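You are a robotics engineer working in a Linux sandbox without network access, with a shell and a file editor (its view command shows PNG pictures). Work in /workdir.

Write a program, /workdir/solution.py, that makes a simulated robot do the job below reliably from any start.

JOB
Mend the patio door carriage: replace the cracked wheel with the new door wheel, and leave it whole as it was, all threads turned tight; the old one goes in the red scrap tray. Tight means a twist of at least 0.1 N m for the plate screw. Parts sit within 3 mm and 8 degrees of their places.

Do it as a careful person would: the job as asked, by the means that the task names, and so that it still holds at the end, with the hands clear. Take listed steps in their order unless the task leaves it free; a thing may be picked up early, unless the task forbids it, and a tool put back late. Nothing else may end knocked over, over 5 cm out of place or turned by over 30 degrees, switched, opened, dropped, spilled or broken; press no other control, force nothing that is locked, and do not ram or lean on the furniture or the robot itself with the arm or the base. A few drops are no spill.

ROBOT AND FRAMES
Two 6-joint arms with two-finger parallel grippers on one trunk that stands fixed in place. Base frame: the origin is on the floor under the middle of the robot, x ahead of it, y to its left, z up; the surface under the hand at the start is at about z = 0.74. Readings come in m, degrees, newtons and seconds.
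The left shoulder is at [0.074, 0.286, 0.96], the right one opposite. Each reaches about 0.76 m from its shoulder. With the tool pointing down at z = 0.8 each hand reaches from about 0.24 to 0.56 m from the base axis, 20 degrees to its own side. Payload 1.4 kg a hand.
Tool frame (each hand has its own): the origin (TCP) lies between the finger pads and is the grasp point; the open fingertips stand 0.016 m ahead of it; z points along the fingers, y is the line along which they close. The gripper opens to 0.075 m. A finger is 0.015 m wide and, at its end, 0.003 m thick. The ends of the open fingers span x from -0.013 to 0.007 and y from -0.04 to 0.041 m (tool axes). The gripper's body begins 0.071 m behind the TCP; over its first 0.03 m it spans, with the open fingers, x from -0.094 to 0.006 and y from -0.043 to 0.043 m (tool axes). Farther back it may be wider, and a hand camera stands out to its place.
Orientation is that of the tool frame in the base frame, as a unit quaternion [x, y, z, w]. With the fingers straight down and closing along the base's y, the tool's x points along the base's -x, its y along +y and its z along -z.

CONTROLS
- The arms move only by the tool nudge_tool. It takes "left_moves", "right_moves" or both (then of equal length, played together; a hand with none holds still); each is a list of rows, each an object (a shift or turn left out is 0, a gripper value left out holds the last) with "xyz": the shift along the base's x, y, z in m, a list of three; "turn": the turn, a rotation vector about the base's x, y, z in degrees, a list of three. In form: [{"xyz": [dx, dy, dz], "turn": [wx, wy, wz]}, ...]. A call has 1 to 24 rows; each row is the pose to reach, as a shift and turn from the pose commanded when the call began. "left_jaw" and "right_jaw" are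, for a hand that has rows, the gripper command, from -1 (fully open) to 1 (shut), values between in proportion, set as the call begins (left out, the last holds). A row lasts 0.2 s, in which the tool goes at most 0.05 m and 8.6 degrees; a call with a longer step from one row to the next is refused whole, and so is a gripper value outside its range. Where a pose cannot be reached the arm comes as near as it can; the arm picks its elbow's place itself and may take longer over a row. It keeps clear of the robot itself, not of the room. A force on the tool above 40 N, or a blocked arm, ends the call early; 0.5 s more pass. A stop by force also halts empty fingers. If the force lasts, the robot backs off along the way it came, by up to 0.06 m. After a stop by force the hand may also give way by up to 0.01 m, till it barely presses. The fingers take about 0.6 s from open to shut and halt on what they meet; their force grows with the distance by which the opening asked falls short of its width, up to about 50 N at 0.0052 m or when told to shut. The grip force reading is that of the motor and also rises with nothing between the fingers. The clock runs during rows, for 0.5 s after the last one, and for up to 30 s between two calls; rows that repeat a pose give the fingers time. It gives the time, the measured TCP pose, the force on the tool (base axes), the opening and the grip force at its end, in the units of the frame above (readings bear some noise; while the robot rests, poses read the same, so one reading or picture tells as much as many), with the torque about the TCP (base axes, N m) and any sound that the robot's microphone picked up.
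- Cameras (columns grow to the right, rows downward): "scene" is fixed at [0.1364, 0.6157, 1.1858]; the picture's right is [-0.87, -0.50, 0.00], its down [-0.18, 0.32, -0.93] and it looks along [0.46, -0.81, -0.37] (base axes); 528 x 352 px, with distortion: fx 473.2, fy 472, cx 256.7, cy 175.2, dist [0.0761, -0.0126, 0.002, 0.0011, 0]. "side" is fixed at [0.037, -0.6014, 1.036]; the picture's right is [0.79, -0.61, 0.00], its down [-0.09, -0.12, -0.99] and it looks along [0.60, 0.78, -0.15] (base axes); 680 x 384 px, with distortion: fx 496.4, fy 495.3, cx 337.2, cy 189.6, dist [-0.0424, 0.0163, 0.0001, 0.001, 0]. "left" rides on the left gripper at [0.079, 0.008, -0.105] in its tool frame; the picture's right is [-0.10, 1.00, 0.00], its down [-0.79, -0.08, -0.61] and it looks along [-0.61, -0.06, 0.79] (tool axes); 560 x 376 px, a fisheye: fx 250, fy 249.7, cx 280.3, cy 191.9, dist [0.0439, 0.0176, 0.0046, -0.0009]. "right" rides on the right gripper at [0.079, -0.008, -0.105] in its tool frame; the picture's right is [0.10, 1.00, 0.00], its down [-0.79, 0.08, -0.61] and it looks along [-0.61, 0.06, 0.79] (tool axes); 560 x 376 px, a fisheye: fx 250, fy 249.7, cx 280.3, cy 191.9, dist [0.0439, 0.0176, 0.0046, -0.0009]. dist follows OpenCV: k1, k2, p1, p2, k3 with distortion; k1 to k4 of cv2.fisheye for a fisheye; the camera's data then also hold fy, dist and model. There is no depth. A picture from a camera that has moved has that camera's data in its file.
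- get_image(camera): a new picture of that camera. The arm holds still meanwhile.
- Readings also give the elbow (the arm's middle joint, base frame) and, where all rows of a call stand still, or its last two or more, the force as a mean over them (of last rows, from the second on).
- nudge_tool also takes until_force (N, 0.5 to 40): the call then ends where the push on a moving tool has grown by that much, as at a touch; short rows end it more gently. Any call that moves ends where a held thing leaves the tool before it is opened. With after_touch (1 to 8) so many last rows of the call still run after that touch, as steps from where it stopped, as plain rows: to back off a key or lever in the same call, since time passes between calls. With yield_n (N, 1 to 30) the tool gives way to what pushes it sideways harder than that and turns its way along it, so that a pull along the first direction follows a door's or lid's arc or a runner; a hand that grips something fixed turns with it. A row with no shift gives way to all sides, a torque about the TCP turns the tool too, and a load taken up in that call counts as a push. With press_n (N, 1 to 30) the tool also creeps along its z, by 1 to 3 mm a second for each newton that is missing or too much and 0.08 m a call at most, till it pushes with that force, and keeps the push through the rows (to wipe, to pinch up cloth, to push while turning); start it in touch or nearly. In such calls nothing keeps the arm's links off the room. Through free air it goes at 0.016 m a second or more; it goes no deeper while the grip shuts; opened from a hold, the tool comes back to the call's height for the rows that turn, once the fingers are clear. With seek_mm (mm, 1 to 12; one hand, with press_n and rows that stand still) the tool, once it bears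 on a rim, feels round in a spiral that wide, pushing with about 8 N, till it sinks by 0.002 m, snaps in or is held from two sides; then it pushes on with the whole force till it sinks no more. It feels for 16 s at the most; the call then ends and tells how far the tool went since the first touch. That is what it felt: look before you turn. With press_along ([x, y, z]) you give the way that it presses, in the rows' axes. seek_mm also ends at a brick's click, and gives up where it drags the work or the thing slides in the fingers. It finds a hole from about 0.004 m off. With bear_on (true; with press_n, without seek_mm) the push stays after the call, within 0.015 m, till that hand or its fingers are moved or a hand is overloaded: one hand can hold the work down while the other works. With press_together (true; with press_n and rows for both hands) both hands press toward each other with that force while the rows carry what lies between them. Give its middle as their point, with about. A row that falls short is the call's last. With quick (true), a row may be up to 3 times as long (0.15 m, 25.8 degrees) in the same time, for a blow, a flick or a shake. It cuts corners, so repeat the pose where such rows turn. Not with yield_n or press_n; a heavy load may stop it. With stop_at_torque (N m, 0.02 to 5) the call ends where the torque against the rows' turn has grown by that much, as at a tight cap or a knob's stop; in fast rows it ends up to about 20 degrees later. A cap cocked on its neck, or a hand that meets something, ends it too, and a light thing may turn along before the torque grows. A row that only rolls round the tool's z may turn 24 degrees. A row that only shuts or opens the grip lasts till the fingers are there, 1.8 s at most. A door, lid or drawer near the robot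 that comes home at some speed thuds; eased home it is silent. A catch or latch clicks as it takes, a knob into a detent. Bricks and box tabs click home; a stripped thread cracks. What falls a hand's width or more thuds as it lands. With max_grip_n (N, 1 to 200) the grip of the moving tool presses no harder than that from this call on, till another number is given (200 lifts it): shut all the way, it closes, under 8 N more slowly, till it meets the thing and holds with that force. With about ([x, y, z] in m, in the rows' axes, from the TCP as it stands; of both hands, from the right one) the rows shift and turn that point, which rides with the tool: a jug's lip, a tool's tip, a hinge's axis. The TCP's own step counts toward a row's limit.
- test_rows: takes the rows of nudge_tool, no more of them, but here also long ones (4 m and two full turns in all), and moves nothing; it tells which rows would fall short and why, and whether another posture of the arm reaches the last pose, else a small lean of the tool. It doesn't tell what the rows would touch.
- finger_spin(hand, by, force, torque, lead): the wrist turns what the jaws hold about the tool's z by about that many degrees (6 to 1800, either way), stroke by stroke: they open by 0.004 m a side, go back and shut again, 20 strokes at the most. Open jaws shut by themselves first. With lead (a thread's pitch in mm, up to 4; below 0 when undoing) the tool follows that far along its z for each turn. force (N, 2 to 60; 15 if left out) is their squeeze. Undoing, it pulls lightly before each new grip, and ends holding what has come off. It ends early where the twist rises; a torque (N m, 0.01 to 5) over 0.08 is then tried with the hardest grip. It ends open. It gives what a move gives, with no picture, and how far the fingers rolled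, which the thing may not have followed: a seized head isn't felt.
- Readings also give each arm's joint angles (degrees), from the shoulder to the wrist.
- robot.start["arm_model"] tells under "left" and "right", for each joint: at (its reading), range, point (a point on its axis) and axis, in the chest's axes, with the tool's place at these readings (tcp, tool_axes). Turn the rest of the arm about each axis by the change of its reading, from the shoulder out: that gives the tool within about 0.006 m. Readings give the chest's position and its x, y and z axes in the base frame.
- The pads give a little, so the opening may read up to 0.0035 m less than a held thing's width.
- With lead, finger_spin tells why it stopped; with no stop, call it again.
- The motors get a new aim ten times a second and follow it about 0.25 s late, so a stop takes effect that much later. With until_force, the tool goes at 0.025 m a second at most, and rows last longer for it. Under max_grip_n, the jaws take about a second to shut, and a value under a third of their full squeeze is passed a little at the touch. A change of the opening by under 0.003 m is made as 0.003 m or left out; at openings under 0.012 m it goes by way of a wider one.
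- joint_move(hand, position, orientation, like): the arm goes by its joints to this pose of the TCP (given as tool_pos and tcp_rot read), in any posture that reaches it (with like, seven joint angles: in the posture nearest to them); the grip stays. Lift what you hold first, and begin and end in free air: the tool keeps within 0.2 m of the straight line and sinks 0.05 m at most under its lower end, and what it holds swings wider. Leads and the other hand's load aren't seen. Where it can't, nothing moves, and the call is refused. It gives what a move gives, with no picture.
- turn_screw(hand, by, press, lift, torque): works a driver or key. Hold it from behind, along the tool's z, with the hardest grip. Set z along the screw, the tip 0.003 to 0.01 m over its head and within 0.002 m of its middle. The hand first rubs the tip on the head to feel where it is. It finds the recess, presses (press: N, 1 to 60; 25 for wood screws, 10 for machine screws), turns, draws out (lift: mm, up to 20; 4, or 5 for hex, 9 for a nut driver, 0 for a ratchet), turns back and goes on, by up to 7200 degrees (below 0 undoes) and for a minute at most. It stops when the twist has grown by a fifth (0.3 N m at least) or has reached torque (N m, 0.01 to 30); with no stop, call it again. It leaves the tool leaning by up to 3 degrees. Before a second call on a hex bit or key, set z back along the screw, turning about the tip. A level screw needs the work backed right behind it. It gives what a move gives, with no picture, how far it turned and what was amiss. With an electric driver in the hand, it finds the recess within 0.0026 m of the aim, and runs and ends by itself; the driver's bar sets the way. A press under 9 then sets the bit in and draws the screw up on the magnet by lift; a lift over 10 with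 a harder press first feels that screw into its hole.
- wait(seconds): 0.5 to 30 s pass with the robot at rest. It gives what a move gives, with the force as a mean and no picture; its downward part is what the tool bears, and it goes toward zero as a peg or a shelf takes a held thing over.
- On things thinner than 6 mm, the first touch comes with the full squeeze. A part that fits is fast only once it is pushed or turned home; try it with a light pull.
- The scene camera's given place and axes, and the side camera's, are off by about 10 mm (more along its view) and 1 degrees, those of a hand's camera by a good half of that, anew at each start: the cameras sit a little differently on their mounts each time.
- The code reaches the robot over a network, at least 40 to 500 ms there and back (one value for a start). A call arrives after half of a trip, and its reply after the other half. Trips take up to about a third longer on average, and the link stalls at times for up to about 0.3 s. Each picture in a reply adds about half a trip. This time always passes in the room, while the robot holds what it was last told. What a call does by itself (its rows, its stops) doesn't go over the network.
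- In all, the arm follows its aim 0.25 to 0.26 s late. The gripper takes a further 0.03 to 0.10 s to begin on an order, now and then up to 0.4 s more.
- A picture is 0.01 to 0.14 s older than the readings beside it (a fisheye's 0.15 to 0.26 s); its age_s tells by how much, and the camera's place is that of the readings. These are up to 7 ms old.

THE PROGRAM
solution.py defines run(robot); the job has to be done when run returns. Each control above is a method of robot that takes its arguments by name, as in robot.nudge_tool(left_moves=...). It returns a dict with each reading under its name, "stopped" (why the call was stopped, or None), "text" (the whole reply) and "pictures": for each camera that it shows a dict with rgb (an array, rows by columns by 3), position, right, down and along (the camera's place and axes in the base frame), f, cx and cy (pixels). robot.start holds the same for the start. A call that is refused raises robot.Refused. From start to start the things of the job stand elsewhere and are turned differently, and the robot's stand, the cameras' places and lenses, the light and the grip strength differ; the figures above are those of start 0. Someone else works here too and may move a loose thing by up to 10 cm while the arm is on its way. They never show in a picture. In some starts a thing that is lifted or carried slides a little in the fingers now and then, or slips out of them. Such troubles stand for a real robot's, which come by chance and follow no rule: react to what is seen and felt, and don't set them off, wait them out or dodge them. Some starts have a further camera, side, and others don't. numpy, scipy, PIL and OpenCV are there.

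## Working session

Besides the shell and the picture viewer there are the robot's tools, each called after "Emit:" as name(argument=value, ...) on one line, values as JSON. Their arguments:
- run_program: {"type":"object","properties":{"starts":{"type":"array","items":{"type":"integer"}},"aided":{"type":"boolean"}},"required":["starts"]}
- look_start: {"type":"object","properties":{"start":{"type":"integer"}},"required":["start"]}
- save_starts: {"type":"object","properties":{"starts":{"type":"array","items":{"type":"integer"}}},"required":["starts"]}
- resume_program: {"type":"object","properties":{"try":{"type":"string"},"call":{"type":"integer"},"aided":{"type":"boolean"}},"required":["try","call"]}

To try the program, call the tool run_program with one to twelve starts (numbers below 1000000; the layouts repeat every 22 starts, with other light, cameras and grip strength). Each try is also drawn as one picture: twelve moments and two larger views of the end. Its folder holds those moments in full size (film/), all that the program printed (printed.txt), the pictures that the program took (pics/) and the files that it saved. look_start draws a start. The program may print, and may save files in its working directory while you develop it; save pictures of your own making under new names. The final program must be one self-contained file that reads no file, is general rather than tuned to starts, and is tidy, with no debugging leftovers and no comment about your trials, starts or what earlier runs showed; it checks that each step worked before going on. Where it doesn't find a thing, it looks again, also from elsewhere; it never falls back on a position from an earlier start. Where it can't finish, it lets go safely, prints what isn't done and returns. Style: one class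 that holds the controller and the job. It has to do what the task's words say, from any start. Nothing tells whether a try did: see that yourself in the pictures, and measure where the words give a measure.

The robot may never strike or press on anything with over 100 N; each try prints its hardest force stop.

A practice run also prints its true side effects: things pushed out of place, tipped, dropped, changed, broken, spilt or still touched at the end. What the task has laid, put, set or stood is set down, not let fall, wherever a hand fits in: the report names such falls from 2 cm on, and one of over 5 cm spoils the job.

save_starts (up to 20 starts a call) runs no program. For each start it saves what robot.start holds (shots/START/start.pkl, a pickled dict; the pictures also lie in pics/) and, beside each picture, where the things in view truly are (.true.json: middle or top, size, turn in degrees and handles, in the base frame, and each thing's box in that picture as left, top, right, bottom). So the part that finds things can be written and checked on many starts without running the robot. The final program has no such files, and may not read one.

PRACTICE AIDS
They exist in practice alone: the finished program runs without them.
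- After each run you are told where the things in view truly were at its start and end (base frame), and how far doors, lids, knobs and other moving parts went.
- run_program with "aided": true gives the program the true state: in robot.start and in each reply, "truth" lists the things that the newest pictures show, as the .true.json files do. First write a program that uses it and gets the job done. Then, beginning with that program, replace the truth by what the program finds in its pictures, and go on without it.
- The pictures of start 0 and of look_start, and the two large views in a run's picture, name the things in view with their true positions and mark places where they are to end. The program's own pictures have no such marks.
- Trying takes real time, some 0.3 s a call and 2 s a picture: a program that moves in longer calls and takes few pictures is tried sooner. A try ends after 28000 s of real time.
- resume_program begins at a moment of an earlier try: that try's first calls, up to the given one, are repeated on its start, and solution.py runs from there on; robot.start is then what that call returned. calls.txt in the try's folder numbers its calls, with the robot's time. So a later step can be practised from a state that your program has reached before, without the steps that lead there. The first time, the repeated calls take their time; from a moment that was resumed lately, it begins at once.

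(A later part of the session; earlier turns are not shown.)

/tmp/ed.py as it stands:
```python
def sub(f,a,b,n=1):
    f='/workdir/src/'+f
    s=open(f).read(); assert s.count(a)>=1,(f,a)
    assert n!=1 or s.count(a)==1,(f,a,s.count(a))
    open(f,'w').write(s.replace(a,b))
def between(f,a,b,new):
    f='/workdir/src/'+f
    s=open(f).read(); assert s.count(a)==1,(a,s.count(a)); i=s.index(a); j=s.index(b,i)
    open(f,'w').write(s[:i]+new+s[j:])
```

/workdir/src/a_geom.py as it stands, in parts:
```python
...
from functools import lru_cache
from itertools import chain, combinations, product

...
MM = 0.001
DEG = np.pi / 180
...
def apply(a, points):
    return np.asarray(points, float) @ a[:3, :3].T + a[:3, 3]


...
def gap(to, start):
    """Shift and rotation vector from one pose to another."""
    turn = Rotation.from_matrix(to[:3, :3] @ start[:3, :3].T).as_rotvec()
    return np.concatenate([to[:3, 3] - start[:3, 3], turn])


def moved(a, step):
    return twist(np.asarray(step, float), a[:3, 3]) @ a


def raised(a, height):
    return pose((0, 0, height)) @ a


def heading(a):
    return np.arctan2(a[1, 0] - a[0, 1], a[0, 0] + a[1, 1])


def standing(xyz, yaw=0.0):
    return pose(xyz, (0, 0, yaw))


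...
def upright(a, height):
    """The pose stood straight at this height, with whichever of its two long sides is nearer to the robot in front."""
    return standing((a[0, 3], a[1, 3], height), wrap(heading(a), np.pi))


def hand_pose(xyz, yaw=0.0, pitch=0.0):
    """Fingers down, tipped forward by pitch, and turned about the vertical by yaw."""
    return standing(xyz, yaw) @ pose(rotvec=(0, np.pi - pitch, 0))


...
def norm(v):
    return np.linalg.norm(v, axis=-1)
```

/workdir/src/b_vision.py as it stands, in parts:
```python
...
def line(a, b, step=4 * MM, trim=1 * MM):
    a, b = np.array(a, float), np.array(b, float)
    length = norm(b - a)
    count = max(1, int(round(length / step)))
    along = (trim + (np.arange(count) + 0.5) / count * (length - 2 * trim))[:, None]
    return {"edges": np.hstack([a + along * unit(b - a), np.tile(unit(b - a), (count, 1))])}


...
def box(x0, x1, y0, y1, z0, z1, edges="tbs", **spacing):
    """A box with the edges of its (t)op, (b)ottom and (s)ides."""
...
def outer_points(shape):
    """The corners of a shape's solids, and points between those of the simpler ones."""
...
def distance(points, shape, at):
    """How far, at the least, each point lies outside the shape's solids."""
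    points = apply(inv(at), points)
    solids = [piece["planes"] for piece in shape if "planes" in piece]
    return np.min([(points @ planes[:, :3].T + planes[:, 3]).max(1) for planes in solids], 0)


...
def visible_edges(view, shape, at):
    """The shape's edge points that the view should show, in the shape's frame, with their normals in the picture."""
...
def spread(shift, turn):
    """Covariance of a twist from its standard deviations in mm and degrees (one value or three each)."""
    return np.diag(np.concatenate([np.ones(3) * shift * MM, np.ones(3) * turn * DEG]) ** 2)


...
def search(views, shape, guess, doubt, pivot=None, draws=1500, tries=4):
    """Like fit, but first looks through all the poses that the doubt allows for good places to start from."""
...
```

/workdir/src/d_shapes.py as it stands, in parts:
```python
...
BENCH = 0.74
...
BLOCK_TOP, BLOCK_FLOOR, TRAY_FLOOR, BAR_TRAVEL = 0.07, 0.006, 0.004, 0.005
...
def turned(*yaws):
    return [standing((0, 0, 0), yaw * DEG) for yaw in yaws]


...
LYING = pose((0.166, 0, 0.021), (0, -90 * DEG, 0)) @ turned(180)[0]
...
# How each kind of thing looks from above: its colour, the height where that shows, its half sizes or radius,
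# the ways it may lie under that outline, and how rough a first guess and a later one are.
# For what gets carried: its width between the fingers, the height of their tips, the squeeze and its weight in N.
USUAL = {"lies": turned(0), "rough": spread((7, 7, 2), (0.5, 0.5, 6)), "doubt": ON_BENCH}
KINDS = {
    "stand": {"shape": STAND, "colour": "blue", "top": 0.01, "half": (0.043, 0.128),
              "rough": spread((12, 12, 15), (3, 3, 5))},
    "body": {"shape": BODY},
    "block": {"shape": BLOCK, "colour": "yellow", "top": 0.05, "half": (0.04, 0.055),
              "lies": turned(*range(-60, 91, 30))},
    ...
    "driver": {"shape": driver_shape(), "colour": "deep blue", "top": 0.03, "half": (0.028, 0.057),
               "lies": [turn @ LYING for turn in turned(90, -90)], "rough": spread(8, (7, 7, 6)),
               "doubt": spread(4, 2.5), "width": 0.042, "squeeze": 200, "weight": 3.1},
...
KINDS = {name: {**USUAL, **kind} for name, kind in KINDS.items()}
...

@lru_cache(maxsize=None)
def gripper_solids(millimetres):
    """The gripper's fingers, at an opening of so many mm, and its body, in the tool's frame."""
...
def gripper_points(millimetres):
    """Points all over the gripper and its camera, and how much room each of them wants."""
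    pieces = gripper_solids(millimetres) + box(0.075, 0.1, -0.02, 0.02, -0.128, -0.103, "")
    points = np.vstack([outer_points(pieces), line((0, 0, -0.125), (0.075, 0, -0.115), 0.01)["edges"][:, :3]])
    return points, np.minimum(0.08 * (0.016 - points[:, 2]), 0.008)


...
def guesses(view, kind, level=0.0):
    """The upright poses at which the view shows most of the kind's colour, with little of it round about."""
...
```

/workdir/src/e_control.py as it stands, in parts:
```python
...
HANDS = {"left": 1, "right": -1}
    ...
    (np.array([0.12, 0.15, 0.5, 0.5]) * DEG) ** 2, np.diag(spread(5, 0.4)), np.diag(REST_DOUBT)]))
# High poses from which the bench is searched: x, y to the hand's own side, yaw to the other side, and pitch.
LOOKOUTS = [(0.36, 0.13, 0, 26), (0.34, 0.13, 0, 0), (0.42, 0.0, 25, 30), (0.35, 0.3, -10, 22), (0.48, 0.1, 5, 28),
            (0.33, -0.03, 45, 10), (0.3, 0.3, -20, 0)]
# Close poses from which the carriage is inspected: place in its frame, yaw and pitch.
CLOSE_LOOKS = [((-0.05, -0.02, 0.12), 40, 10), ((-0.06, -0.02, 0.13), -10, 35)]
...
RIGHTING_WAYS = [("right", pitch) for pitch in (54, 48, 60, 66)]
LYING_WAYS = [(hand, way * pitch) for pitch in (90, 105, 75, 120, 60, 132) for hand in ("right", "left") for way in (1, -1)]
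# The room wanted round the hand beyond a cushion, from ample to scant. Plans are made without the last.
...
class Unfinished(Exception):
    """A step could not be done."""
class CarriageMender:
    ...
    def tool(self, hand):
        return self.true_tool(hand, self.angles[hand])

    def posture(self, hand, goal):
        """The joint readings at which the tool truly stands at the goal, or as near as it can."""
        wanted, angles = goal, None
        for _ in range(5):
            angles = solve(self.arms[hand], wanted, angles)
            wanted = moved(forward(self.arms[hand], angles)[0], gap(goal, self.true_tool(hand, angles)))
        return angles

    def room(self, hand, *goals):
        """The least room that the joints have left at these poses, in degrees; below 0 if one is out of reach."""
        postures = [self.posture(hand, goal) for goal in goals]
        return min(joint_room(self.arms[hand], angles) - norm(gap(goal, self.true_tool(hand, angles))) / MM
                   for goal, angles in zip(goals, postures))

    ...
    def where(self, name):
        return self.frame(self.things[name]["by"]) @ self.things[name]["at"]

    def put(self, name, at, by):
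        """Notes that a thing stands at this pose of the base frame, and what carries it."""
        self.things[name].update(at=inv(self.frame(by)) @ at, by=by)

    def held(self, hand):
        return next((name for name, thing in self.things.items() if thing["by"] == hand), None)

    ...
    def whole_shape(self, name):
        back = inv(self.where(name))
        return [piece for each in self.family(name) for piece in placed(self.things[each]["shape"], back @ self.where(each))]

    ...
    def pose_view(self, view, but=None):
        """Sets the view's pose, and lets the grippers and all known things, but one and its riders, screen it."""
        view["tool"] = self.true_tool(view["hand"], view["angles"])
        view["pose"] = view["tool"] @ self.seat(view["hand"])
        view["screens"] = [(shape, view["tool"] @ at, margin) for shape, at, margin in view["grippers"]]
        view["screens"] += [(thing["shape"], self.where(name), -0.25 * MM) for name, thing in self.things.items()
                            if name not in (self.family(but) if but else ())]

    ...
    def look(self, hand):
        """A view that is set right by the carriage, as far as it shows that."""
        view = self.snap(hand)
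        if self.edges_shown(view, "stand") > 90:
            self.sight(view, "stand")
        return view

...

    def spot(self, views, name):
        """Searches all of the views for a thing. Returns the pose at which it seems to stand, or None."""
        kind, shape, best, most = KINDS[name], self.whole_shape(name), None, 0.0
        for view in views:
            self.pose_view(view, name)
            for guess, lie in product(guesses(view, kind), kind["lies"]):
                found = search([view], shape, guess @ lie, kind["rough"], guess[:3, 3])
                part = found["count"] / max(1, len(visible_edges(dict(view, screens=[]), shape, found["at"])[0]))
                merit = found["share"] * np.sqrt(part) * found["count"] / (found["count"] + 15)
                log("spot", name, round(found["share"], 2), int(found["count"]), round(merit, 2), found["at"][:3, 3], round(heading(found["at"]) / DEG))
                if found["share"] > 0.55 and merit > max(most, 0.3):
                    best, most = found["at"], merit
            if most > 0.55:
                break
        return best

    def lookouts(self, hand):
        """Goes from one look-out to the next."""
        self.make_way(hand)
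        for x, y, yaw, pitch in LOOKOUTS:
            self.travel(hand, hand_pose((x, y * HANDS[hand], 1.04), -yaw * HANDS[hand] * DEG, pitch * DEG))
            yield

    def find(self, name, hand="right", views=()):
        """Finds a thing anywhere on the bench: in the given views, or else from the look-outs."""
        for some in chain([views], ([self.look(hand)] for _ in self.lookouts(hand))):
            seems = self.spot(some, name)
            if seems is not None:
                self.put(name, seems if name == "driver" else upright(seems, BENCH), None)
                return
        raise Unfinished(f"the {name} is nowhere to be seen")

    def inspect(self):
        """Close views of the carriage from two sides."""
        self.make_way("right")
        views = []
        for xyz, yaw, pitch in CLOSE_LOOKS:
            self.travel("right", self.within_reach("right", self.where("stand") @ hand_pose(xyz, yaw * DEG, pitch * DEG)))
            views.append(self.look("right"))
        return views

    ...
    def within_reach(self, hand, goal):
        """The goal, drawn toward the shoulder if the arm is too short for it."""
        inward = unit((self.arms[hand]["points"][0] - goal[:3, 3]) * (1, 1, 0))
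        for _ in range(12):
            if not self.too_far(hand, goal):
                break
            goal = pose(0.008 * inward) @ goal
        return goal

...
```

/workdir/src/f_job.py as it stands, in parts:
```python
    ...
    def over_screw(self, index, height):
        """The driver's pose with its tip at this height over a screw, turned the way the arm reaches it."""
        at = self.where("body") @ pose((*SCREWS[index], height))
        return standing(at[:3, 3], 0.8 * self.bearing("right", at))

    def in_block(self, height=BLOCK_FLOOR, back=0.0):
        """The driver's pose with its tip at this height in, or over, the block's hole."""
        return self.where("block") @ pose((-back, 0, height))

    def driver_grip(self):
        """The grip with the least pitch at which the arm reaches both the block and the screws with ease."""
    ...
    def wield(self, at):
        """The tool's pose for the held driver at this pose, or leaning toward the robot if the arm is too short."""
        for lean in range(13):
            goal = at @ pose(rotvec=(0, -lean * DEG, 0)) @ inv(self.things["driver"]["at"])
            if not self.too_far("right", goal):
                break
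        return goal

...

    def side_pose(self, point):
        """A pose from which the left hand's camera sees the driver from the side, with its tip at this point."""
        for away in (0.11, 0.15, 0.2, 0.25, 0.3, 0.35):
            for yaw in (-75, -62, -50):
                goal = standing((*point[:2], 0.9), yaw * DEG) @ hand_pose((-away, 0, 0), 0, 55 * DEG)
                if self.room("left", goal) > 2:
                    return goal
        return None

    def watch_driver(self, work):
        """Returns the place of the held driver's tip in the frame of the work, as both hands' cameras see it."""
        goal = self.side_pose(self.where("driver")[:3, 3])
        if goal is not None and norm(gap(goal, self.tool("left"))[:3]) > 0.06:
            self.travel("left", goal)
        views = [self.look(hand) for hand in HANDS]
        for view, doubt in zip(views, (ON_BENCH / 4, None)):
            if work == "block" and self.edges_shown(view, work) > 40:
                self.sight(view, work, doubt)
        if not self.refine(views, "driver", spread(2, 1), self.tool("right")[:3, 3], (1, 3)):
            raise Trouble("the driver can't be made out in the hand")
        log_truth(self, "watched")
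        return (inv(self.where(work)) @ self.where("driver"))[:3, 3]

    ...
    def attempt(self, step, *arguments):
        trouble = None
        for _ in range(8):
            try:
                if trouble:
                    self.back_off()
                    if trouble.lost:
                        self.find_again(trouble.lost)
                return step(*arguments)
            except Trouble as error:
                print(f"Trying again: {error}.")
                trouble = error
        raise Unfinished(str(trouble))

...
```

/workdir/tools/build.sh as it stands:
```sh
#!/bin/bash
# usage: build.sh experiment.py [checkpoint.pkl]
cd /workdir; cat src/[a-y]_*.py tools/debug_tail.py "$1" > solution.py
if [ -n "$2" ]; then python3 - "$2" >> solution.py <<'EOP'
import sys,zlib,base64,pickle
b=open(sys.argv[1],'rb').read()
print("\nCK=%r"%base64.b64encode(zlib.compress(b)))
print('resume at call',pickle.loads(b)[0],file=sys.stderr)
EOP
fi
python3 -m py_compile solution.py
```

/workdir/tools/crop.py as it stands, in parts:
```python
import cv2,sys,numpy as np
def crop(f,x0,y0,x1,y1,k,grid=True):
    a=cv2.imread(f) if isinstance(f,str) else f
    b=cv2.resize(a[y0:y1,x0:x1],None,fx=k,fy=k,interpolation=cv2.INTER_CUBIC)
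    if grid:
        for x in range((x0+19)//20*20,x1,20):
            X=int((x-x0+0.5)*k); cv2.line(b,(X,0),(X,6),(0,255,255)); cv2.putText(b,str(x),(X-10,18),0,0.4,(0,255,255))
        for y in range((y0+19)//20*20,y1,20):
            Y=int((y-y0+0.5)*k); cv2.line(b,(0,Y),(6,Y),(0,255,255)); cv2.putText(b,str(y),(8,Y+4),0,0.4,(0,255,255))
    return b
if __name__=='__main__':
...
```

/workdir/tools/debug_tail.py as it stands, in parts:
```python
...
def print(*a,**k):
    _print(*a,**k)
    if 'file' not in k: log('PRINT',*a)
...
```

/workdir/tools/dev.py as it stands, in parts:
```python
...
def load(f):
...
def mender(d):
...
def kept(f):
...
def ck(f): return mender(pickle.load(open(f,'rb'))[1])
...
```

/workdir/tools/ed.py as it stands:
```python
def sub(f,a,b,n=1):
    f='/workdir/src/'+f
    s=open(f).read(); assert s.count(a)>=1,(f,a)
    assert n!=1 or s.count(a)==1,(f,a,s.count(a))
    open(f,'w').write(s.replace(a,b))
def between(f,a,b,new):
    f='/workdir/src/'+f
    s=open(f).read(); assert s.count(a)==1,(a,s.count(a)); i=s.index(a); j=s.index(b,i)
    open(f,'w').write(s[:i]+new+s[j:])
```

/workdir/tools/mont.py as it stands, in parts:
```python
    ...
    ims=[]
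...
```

```bash
cd /workdir && for s in 2; do sed -n '/laid driver/,$p' runs/037_start$s/log.txt | grep -v "^snap\|^body\|^sight right stand\|^      T\| align\| sink" | cut -c1-330 | sed -n 5,75p | grep -v "play [0-9]* \(right\|left\) [0-9]* .*0.0[0-9]*   $"; done; echo; tail -42 runs/037_start19/log.txt | grep -v "^snap\|^body\|^sight right stand\| align\| sink" | sed 's/ T .*\(| [a-z]*driver[^|]*\)|.*/ T\1/' | cut -c1-200
```

```text
plan driver ('right', 54)
      play 57 right 3 [0.1, 0.6, -1.0, 0.1, 0.1, 0.2] [0.4, 0.7, -0.6] 0.059  {'max_grip_n': 200, 'right_jaw': -0.5466666666666669} 
travel right [ 0.3572 -0.26    0.8167] lift 0 least 23 3
sight right driver 0.73 108 [1.1, -0.8, -0.6, -0.4, -0.6, 0.2] 0.1
travel right [ 0.3577 -0.2608  0.8068] lift 0 least 25 3
sight right driver 0.77 111 [0.7, 0.4, 0.1, -0.1, -0.5, 0.1] 0.0
>> at the driver [0.8, 0.4, 0.8, 0.0, -0.2, 0.0]  
      play 66 right 7 [1.5, 0.4, 1.9, 0.0, -0.5, -0.1] [-0.8, -1.1, 1.8] 0.0418  {'max_grip_n': 200, 'right_jaw': 1.0} 
>> lifted driver [-0.8, -0.2, -2.9, -0.1, 0.0, 0.0]  driver@[-139.1, -434.6, 57.1] 
refine driver 1 0.75 68 [0.0, 1.1, 0.1, -0.3, 0.0, -0.0] 1
travel right [ 0.5415 -0.1821  0.994 ] lift 0 least 66 3
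refine driver 1 0.79 70 [0.0, -0.0, 0.2, 0.1, 0.1, 0.0] 1
sight right block 0.95 93 [-1.0, -1.7, 0.4, -0.1, -0.1, 0.0] 0.2
travel right [ 0.6026 -0.2157  0.9889] lift 0 least 22 3
travel left [ 0.556  -0.1201  0.9   ] lift 0 least 94 3
      play 74 left 24 [0.0, 0.0, 0.0, 0.0, 0.0, 0.0] [-2.4, 1.8, -0.3] 0.0749   left hand out of reach, approached as far as the arm can: row 19 (row 19: the arm would meet the other arm; short by 0.012 m and 1.0 degrees)
      play 75 left 6 [0.0, 0.0, 0.0, 0.0, 0.0, 0.0] [-1.2, 1.3, -0.5] 0.0749   left hand out of reach, approached as far as the arm can: row 1 (row 1: the arm would meet the other arm; short by 0.029 m and 2.0 degrees)
PRINT Trying again: the arm stopped early: out of reach.
plan driver None
travel left [0.29 0.34 1.03] lift 0 least 96 3
travel right [ 0.5405 -0.1836  0.994 ] lift 0 least 21 3
refine driver 1 0.79 71 [-0.0, -0.0, 0.1, 0.0, 0.0, 0.0] 1
sight right block 0.94 92 [-0.1, 0.5, 0.2, -0.0, -0.0, -0.0] 0.1
travel right [ 0.6024 -0.2151  0.9888] lift 0 least 22 3
travel left [ 0.5549 -0.1207  0.9   ] lift 0 least 89 3
      play 80 left 24 [0.0, 0.0, 0.0, 0.0, 0.0, 0.0] [-1.3, 0.3, -0.2] 0.0749   left hand out of reach, approached as far as the arm can: row 19 (row 19: the arm would meet the other arm; short by 0.005 m and 1.0 degrees)
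      play 81 left 7 [0.0, 0.0, 0.0, 0.0, 0.0, 0.0] [-0.7, 1.4, -1.3] 0.0749   left hand out of reach, approached as far as the arm can: row 1 (row 1: the arm would meet the other arm; short by 0.024 m and 3.0 degrees)
PRINT Trying again: the arm stopped early: out of reach.
plan driver None
travel left [0.29 0.34 1.03] lift 0 least 92 3
      play 82 left 21 [0.0, 0.0, 0.0, 0.0, 0.0, 0.0] [-1.4, 1.5, -0.2] 0.0749   left hand out of reach, approached as far as the arm can: row 1 (row 1: the arm would meet the other arm; short by 0.004 m and 0.0 degrees)
travel right [ 0.5404 -0.1831  0.994 ] lift 0 least 21 3
refine driver 1 0.79 71 [0.0, -0.0, 0.1, -0.0, -0.0, 0.0] 1
sight right block 0.94 91 [-0.1, -0.4, 0.1, -0.1, -0.0, 0.0] 0.1
travel right [ 0.6023 -0.2154  0.9887] lift 0 least 23 3
travel left [ 0.5559 -0.1209  0.9   ] lift 0 least 93 3
      play 87 left 24 [0.0, 0.0, 0.0, 0.0, 0.0, 0.0] [1.7, -1.3, 1.1] 0.0749   left hand out of reach, approached as far as the arm can: row 19 (row 19: the arm would meet the other arm; short by 0.015 m and 2.0 degrees)
      play 88 left 6 [0.0, 0.0, 0.0, 0.0, 0.0, 0.0] [-1.9, 0.5, -0.5] 0.0749   left hand out of reach, approached as far as the arm can: row 1 (row 1: the arm would meet the other arm; short by 0.028 m and 2.0 degrees)
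PRINT Trying again: the arm stopped early: out of reach.
plan driver None
travel left [0.29 0.34 1.03] lift 0 least 95 3
travel right [ 0.5403 -0.1834  0.994 ] lift 0 least 21 3
refine driver 1 0.8 72 [0.1, -0.0, -0.1, 0.0, -0.0, -0.0] 1
sight right block 0.94 91 [-0.1, 0.5, 0.2, -0.1, -0.1, 0.0] 0.1
travel right [ 0.6021 -0.2148  0.9888] lift 0 least 22 3
travel left [ 0.5557 -0.1208  0.9   ] lift 0 least 90 3
      play 93 left 24 [0.0, 0.0, 0.0, 0.0, 0.0, 0.0] [1.9, -1.0, 1.3] 0.0749   left hand out of reach, approached as far as the arm can: row 19 (row 19: the arm would meet the other arm; short by 0.016 m and 2.0 degrees)
      play 94 left 6 [0.0, 0.0, 0.0, 0.0, 0.0, 0.0] [-1.2, 0.5, -0.3] 0.0749   left hand out of reach, approached as far as the arm can: row 1 (row 1: the arm would meet the other arm; short by 0.029 m and 2.0 degrees)
PRINT Trying again: the arm stopped early: out of reach.
plan driver None
travel left [0.29 0.34 1.03] lift 0 least 92 3

sight right driver 0.41 44 [-2.1, 7.1, -2.6, 0.4, -0.0, -0.3] 1.9
PRINT Trying again: the driver doesn't lie where it was put.
      play 86 right 7 [-0.7, 0.5, -2.7, 0.2, 0.2, -0.1] [-0.3, 0.0, -0.4] 0.0562   
travel right [ 0.36 -0.13  1.04] lift 0 least 204 6
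      play 87 right 24 [-1.0, -0.0, 0.8, 0.3, -0.1, -0.3] [0.5, 0.0, 0.3] 0.0562   
      play 88 right 4 [-0.7, -0.8, -0.1, 0.1, 0.2, -0.8] [-0.2, -0.4, 0.2] 0.0562   
travel right [ 0.34 -0.13  1.04] lift 0 least 206 6
      play 90 right 9 [-1.5, 1.7, 0.8, 0.3, -0.6, -0.3] [-1.8, 0.1, -0.5] 0.0562   
spot driver 0.7 120 0.5 [ 0.3263 -0.1067  0.7491] -94
spot driver 0.36 61 0.17 [ 0.3143 -0.4271  0.7496] 90
plan driver ('right', 54)
      play 92 right 3 [-0.6, 1.3, 0.3, 0.4, -0.3, -0.4] [-0.9, -0.8, -1.5] 0.0593  {'max_grip_n': 200, 'right_jaw': -0.5466666666666669} 
travel right [ 0.3209 -0.2705  0.808 ] lift 0 least 96 6
      play 93 right 24 [1.6, 0.7, -0.8, 0.0, -0.4, 0.4] [0.7, -0.9, 1.1] 0.0593   
      play 94 right 21 [1.0, 0.5, 1.6, 0.2, -0.2, -0.2] [-0.7, 0.1, 0.6] 0.0593   
sight right driver 0.76 106 [-0.5, 1.4, 10.9, 1.1, -1.8, -0.4] 4.1
travel right [ 0.319  -0.2674  0.8069] lift 0 least 17 3
      play 96 right 14 [0.3, 0.0, 0.1, 0.4, -0.1, -0.2] [-1.0, 0.2, 1.3] 0.0593   
sight right driver 0.72 102 [-0.2, -1.3, 6.9, 2.3, -1.9, 0.2] 2.2
      play 98 right 13 [0.4, 0.2, -0.3, 0.1, -0.0, 0.0] [0.5, 0.2, -0.5] 0.0593   
      play 99 right 10 [0.4, 0.1, 2.0, 0.0, -0.0, -0.1] [-0.1, -1.1, 1.7] 0.0593   
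      play 100 right 2 [0.9, -0.1, 1.6, -0.0, -0.3, -0.1] [0.2, 0.2, 0.4] 0.0593   
>> at the driver [0.6, -0.2, 0.2, -0.1, -0.2, -0.0]  
      T| wdriver [-119, -60, 21] 90 
      play 101 right 7 [-0.1, -0.1, 1.6, 0.0, -0.2, -0.1] [-0.5, 0.7, 0.7] 0.0417  {'max_grip_n': 200, 'right_jaw': 1.0} 
      play 102 right 12 [0.2, 2.9, 2.2, 1.2, 0.3, -0.4] [0.4, -0.4, -1.0] 0.0 stopped in row 11 (right hand): the held thing left the tool; the commanded pose is now the measured one  stopped in row 1
      play 103 right 3 [0.3, -0.4, -0.1, -0.1, -0.2, -0.1] [-0.1, -0.2, 0.2] 0.0558  {'max_grip_n': 200, 'right_jaw': -0.4933333333333334} 
PRINT Trying again: the driver slipped out of the fingers.
PRINT Unfinished: the driver slipped out of the fingers
```

```bash
cd /workdir && python3 - <<'EOF'
exec(open('/workdir/tools/dev.py').read())
def log(*a): pass
CAMERA=box(0.075, 0.1, -0.02, 0.02, -0.128, -0.103, "")+box(0,0.075,-0.005,0.005,-0.13,-0.11,"")
def mind(m,L,R):
    pts=gripper_points(75)[0]; a=distance(apply(L,pts),gripper_solids(42)+CAMERA,R); b=distance(apply(R,gripper_points(42)[0]),gripper_solids(75)+CAMERA,L)
    return round(a.min()/MM),pts[a.argmin()].round(3).tolist(),round(b.min()/MM),gripper_points(42)[0][b.argmin()].round(3).tolist()
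fs=sorted(glob.glob('runs/037_start2/v_*.pkl'),key=lambda f:int(f.split('_')[-1][:-4]))
print([f.split('_')[-1] for f in fs])
v,m=kept([f for f in fs if int(f.split('_')[-1][:-4])<74][-1])
R=m.wield(m.in_block(BLOCK_TOP+0.016)); 
m.angles['right']=m.posture('right',R)
goal=m.side_pose(m.where('driver')[:3,3]); here=m.tool('left'); print(goal[:3,3],here[:3,3])
b=raised(goal,here[2,3]-goal[2,3])
for p in np.linspace(0.6,1,9): print(round(p,2),mind(m,moved(here,gap(b,here)*p),R))
print('goal',mind(m,goal,R))
# successful ones
import collections
for run in sorted(glob.glob('runs/03[14]_start*')):
    worst=999,
    for f in glob.glob(run+'/v_*.pkl'):
        vv,d=pickle.load(open(f,'rb'))
        if vv['hand']!='left' : continue
        mm=mender(d)
        if mm.held('right')=='driver' and mm.tool('left')[2,3]<0.93:
            L,R=mm.tool('left'),mm.tool('right')
            r=[mind(mm,raised(L,h),R) for h in (0,0.13)]
            worst=min(worst,(min(r[1][0],r[1][2]),min(r[0][0],r[0][2])))
    print(run,worst, open(run+'/log.txt').read().count('meet the other'))
EOF
```

```text
['3.pkl', '5.pkl', '7.pkl', '9.pkl', '11.pkl', '14.pkl', '16.pkl', '21.pkl', '23.pkl', '33.pkl', '37.pkl', '39.pkl', '45.pkl', '48.pkl', '56.pkl', '60.pkl', '62.pkl', '68.pkl', '72.pkl', '78.pkl', '85.pkl', '91.pkl', '97.pkl', '103.pkl', '109.pkl']
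[ 0.5573 -0.12    0.9   ] [0.2901 0.339  1.0301]
0.6 (84, [-0.094, -0.064, -0.066], 74, [-0.013, 0.03, -0.25])
0.65 (70, [-0.094, -0.064, -0.066], 61, [-0.013, 0.03, -0.25])
0.7 (56, [-0.094, -0.064, -0.066], 47, [-0.028, 0.03, -0.25])
0.75 (43, [-0.094, -0.064, -0.066], 35, [-0.028, 0.03, -0.25])
0.8 (30, [-0.094, -0.064, -0.066], 22, [-0.028, 0.03, -0.25])
0.85 (17, [-0.094, -0.064, -0.066], 17, [-0.013, 0.03, -0.234])
0.9 (4, [-0.094, -0.064, -0.066], 6, [-0.028, 0.03, -0.21])
0.95 (-8, [-0.094, -0.064, -0.066], 1, [-0.013, 0.03, -0.17])
1.0 (-19, [-0.094, -0.064, -0.066], -9, [-0.013, 0.03, -0.17])
goal (4, [-0.044, -0.062, -0.056], -3, [0.075, 0.02, -0.103])
runs/031_start10 (28, 36) 0
runs/031_start11 (30, 41) 0
runs/031_start12 (999,) 0
runs/031_start13 (28, 43) 0
runs/031_start14 (20, 32) 0
runs/031_start15 (26, 43) 0
runs/031_start16 (28, 44) 0
runs/031_start18 (31, 40) 0
runs/031_start20 (28, 44) 0
runs/031_start21 (20, 15) 0
runs/031_start7 (29, 38) 0
runs/031_start9 (32, 42) 0
runs/034_start12 (33, 40) 0
runs/034_start18 (30, 39) 0
runs/034_start4 (16, 30) 0
runs/034_start9 (32, 41) 0
```

```bash
cd /workdir && python3 - <<'EOF'
exec(open('tools/ed.py').read())
sub('d_shapes.py','''@lru_cache(maxsize=None)
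def gripper_points''','''CAMERA = box(0.075, 0.1, -0.02, 0.02, -0.128, -0.103, "") + box(0, 0.075, -0.004, 0.004, -0.125, -0.115, "")


@lru_cache(maxsize=None)
def gripper_points''')
sub('d_shapes.py','''    pieces = gripper_solids(millimetres) + box(0.075, 0.1, -0.02, 0.02, -0.128, -0.103, "")
    points = np.vstack([outer_points(pieces), line((0, 0, -0.125), (0.075, 0, -0.115), 0.01)["edges"][:, :3]])
''','''    points = outer_points(gripper_solids(millimetres) + CAMERA)
''')
sub('d_shapes.py','USUAL = {"lies": turned(0), ','USUAL = {"lies": turned(0), "levels": (0,), ')
sub('d_shapes.py','''"lies": [turn @ LYING for turn in turned(90, -90)], "rough": spread(8, (7, 7, 6)),''','''"lies": [turn @ LYING for turn in turned(90, -90)], "levels": (0, 0.025), "rough": spread(9, (9, 9, 7)),''')
sub('d_shapes.py','''# the ways it may lie under that outline, and how rough''','''# the ways and heights at which it may lie under that outline, and how rough''')
between('e_control.py','    def spot(self','    def lookouts(self','''    def spot(self, views, name):
        """Searches the views for a thing. Returns the pose at which it seems to stand, or None.

        A thing that may lie at any height has to show in all of the views at once.
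        """
        kind, shape, best, most = KINDS[name], self.whole_shape(name), None, 0.0
        for view in views:
            self.pose_view(view, name)
        for view in views:
            some = views if len(kind["levels"]) > 1 else [view]
            places = [guess for level in kind["levels"] for guess in guesses(view, kind, level)]
            for guess, lie in product(places, kind["lies"]):
                found = search(some, shape, guess @ lie, kind["rough"], guess[:3, 3])
                whole = sum(len(visible_edges(dict(each, screens=[]), shape, found["at"])[0]) for each in some)
                merit = found["share"] * np.sqrt(found["count"] / max(1, whole)) * found["count"] / (found["count"] + 15)
                log("spot", name, round(found["share"], 2), int(found["count"]), round(merit, 2), found["at"][:3, 3], round(heading(found["at"]) / DEG))
                if found["share"] > 0.55 and merit > max(most, 0.3):
                    best, most = found["at"], merit
            if most > 0.55:
                break
        return best

''')
between('e_control.py','    def find(self','    def inspect(self','''    def find(self, name, hand="right", views=()):
        """Finds a thing anywhere on the bench: in the given views, or else from the look-outs."""
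        looks = (self.look(hand) for _ in self.lookouts(hand))
        count = 3 if name == "driver" else 1
        for some in chain([views], iter(lambda: list(islice(looks, count)), [])):
            seems = self.spot(some, name)
            if seems is not None:
                self.put(name, seems if name == "driver" else upright(seems, BENCH), None)
                return
        raise Unfinished(f"the {name} is nowhere to be seen")

''')
sub('a_geom.py','import chain, combinations, product','import chain, combinations, islice, product')
sub('e_control.py','''LOOKOUTS = [(0.36, 0.13, 0, 26), (0.34, 0.13, 0, 0), (0.42, 0.0, 25, 30), (0.35, 0.3, -10, 22), (0.48, 0.1, 5, 28),
            (0.33, -0.03, 45, 10), (0.3, 0.3, -20, 0)]''','''LOOKOUTS = [(0.36, 0.13, 0, 26), (0.42, 0.0, 0, 24), (0.4, 0.3, 10, 20), (0.34, 0.13, 0, 4), (0.33, -0.03, 45, 10),
            (0.48, 0.1, 5, 28), (0.3, 0.3, -20, 4), (0.35, 0.3, -10, 22), (0.42, 0.0, 25, 30)]''')
sub('e_control.py','''LYING_WAYS = [(hand, way * pitch) for pitch in (90, 105, 75, 120, 60, 132) for hand in ("right", "left") for way in (1, -1)]''',
'''LYING_WAYS = [(hand, pitch) for pitch in (90, -90, 105, 75, -75, 120, -120, 60, -60, 130, 138, 144, 150)
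              for hand in ("right", "left")]''')
between('f_job.py','    def side_pose(self','    def watch_driver(self','''    def side_pose(self, point):
        """A pose, clear of the right hand, from which the left hand's camera sees the driver's tip at this point."""
        points, right = gripper_points(75)[0], gripper_solids(42) + CAMERA
        for away, yaw in product((0.11, 0.15, 0.2, 0.25, 0.3, 0.35), (-75, -62, -50, -90)):
            goal = standing((*point[:2], 0.9), yaw * DEG) @ hand_pose((-away, 0, 0), 0, 55 * DEG)
            swept = np.vstack([apply(raised(goal, height), points) for height in (0, 0.04, 0.08, 0.13)])
            if distance(swept, right, self.tool("right")).min() > 0.018 and self.room("left", goal) > 2:
                return goal
        return None

''')
sub('f_job.py','        for _ in range(8):\n            try:','        for _ in range(12):\n            try:')
EOF
python3 - <<'EOF'
exec(open('/workdir/tools/dev.py').read())
def log(*a): pass
m=ck('/workdir/runs/034_start9/ck_02.pkl')
for hand in HANDS: print([round(m.room(hand,hand_pose((x, y * HANDS[hand], 1.04), -yaw * HANDS[hand] * DEG, pitch * DEG))) for x,y,yaw,pitch in LOOKOUTS])
for f in sorted(glob.glob('/workdir/runs/03[147]_start*/ck_01.pkl')+glob.glob('/workdir/runs/028_start*/ck_01.pkl'),key=lambda f:int(f.split('start')[1].split('/')[0])):
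    m=ck(f); m.put('block',upright(m.where('block'),BENCH),None); g=m.driver_grip(); row=[]
    for at in (m.in_block(BLOCK_TOP+0.016),m.over_screw(0,0.063),m.over_screw(1,0.063)):
        m.angles['right']=m.posture('right',at@g); goal=m.side_pose(at[:3,3])
        row.append(None if goal is None else (round(norm((goal-at)[:2,3]),2),round(np.degrees(np.arctan2(goal[1,2],goal[0,2])))))
    print(f.split('/')[-2],round(heading(m.where('block'))/DEG),row)
EOF
```

```text
[18, -66, 13, -76, -114, 1, -26, 17, 6]
[16, -73, 10, -113, -154, -48, -48, 16, -8]
037_start0 -2 [(np.float64(0.2), -62), (np.float64(0.11), -75), (np.float64(0.11), -75)]
028_start1 19 [(np.float64(0.15), -75), (np.float64(0.11), -75), (np.float64(0.11), -75)]
037_start2 -27 [(np.float64(0.15), -75), (np.float64(0.11), -75), (np.float64(0.11), -75)]
028_start3 24 [(np.float64(0.2), -50), (np.float64(0.11), -75), (np.float64(0.11), -75)]
034_start4 14 [(np.float64(0.2), -62), (np.float64(0.11), -75), (np.float64(0.11), -75)]
028_start4 14 [(np.float64(0.2), -62), (np.float64(0.11), -75), (np.float64(0.11), -75)]
028_start5 27 [(np.float64(0.11), -75), (np.float64(0.11), -75), (np.float64(0.11), -75)]
037_start6 -3 [(np.float64(0.11), -75), (np.float64(0.11), -75), (np.float64(0.11), -75)]
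028_start6 -3 [(np.float64(0.11), -75), (np.float64(0.11), -75), (np.float64(0.11), -75)]
031_start7 25 [(np.float64(0.25), -62), (np.float64(0.11), -75), (np.float64(0.11), -75)]
037_start8 -11 [(np.float64(0.11), -75), (np.float64(0.11), -75), (np.float64(0.11), -75)]
031_start9 17 [(np.float64(0.15), -62), (np.float64(0.11), -75), (np.float64(0.11), -75)]
034_start9 18 [(np.float64(0.15), -75), (np.float64(0.11), -75), (np.float64(0.11), -75)]
031_start10 -15 [(np.float64(0.25), -62), (np.float64(0.11), -62), (np.float64(0.11), -75)]
031_start11 12 [(np.float64(0.2), -62), (np.float64(0.11), -75), (np.float64(0.11), -75)]
031_start12 -15 [(np.float64(0.2), -62), (np.float64(0.11), -75), (np.float64(0.11), -75)]
034_start12 -14 [(np.float64(0.2), -62), (np.float64(0.11), -75), (np.float64(0.11), -75)]
031_start13 34 [(np.float64(0.11), -62), (np.float64(0.11), -75), (np.float64(0.11), -75)]
031_start14 -3 [(np.float64(0.15), -62), (np.float64(0.11), -75), (np.float64(0.11), -75)]
031_start15 0 [(np.float64(0.11), -75), (np.float64(0.11), -75), (np.float64(0.11), -75)]
031_start16 23 [(np.float64(0.11), -75), (np.float64(0.11), -75), (np.float64(0.11), -75)]
037_start17 18 [(np.float64(0.3), -62), (np.float64(0.11), -62), (np.float64(0.11), -75)]
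028_start17 18 [(np.float64(0.3), -62), (np.float64(0.11), -62), (np.float64(0.11), -75)]
031_start18 10 [(np.float64(0.2), -62), (np.float64(0.11), -75), (np.float64(0.11), -75)]
034_start18 10 [(np.float64(0.2), -62), (np.float64(0.11), -75), (np.float64(0.11), -75)]
037_start19 -21 [(np.float64(0.2), -75), (np.float64(0.11), -75), (np.float64(0.11), -75)]
031_start20 7 [(np.float64(0.11), -62), (np.float64(0.11), -75), (np.float64(0.11), -75)]
031_start21 -27 [(np.float64(0.2), -75), (np.float64(0.11), -75), (np.float64(0.11), -75)]
```

```bash
cd /workdir && python3 - <<'EOF'
exec(open('/workdir/tools/dev.py').read())
def log(*a): pass
m=ck('/workdir/runs/034_start9/ck_02.pkl')
for x,y,z,yaw,pitch in [(0.36,0.13,1.04,0,26),(0.36,0.13,1.04,0,20),(0.36,0.0,1.03,15,26),(0.36,-0.02,1.02,15,24),(0.35,0.3,1.04,10,22),(0.35,0.32,1.04,15,22),(0.3,0.15,0.97,0,4),(0.3,0.15,0.99,0,8),(0.29,0.18,1.0,0,8),(0.3,0.0,0.97,40,10),(0.3,0.0,0.99,45,14),(0.3,0.33,0.98,-20,4),(0.3,0.33,1.0,-20,8),(0.45,0.12,1.0,5,28),(0.42,0.0,1.0,25,30),(0.44,0.34,1.0,-10,24)]:
    row=[]
    for hand in HANDS:
        g=hand_pose((x, y * HANDS[hand], z), -yaw * HANDS[hand] * DEG, pitch * DEG)
        row+=[round(m.room(hand,g))]
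    print(x,y,z,yaw,pitch,row,np.degrees(m.posture('right',g)).round())
EOF
```

```text
0.36 0.13 1.04 0 26 [18, 16] [ 30.  15.  75.  72. 100.  28.]
0.36 0.13 1.04 0 20 [11, 8] [29. 21. 66. 80. 98. 28.]
0.36 0.0 1.03 15 26 [12, 7] [ 44.  33.  51.  77. 100.  28.]
0.36 -0.02 1.02 15 24 [9, 2] [ 46.  41.  40.  83. 100.  30.]
0.35 0.3 1.04 10 22 [17, 16] [ 1.  7. 85. 72. 85. -7.]
0.35 0.32 1.04 15 22 [16, 15] [ -2.   7.  84.  73.  82. -15.]
0.3 0.15 0.97 0 4 [13, 10] [27. 18. 86. 78. 90. 27.]
0.3 0.15 0.99 0 8 [12, 10] [27. 15. 85. 78. 92. 28.]
0.29 0.18 1.0 0 8 [10, 9] [23. 10. 89. 79. 92. 24.]
0.3 0.0 0.97 40 10 [13, 8] [47. 35. 61. 80. 90.  8.]
0.3 0.0 0.99 45 14 [14, 10] [48. 31. 63. 78. 89.  4.]
0.3 0.33 0.98 -20 4 [12, 10] [-5. 11. 92. 78. 90. 16.]
0.3 0.33 1.0 -20 8 [11, 10] [-5.  8. 92. 78. 91. 16.]
0.45 0.12 1.0 5 28 [18, 12] [26. 32. 61. 65. 97. 20.]
0.42 0.0 1.0 25 30 [13, 7] [39. 39. 50. 66. 95. 14.]
0.44 0.34 1.0 -10 24 [23, 18] [-3. 25. 71. 65. 91.  8.]
```

```bash
cd /workdir && python3 - <<'EOF'
exec(open('tools/ed.py').read())
between('e_control.py','# High poses from which','# Close poses','''# High poses from which the bench is searched: x, y to the hand's own side, z, yaw to the other side, and pitch.
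LOOKOUTS = [(0.36, 0.13, 1.04, 0, 26), (0.36, 0.0, 1.03, 15, 26), (0.35, 0.32, 1.04, 15, 22),
            (0.3, 0.15, 0.99, 0, 8), (0.3, 0.0, 0.99, 45, 14), (0.3, 0.33, 1.0, -20, 8),
            (0.45, 0.12, 1.02, 5, 29), (0.42, 0.0, 1.0, 25, 30), (0.42, 0.34, 1.04, -10, 28)]
''')
sub('e_control.py','for x, y, yaw, pitch in LOOKOUTS:','for x, y, z, yaw, pitch in LOOKOUTS:')
sub('e_control.py','(x, y * HANDS[hand], 1.04)','(x, y * HANDS[hand], z)')
EOF
tools/build.sh exp/e16.py
```

```text
(no output)
```

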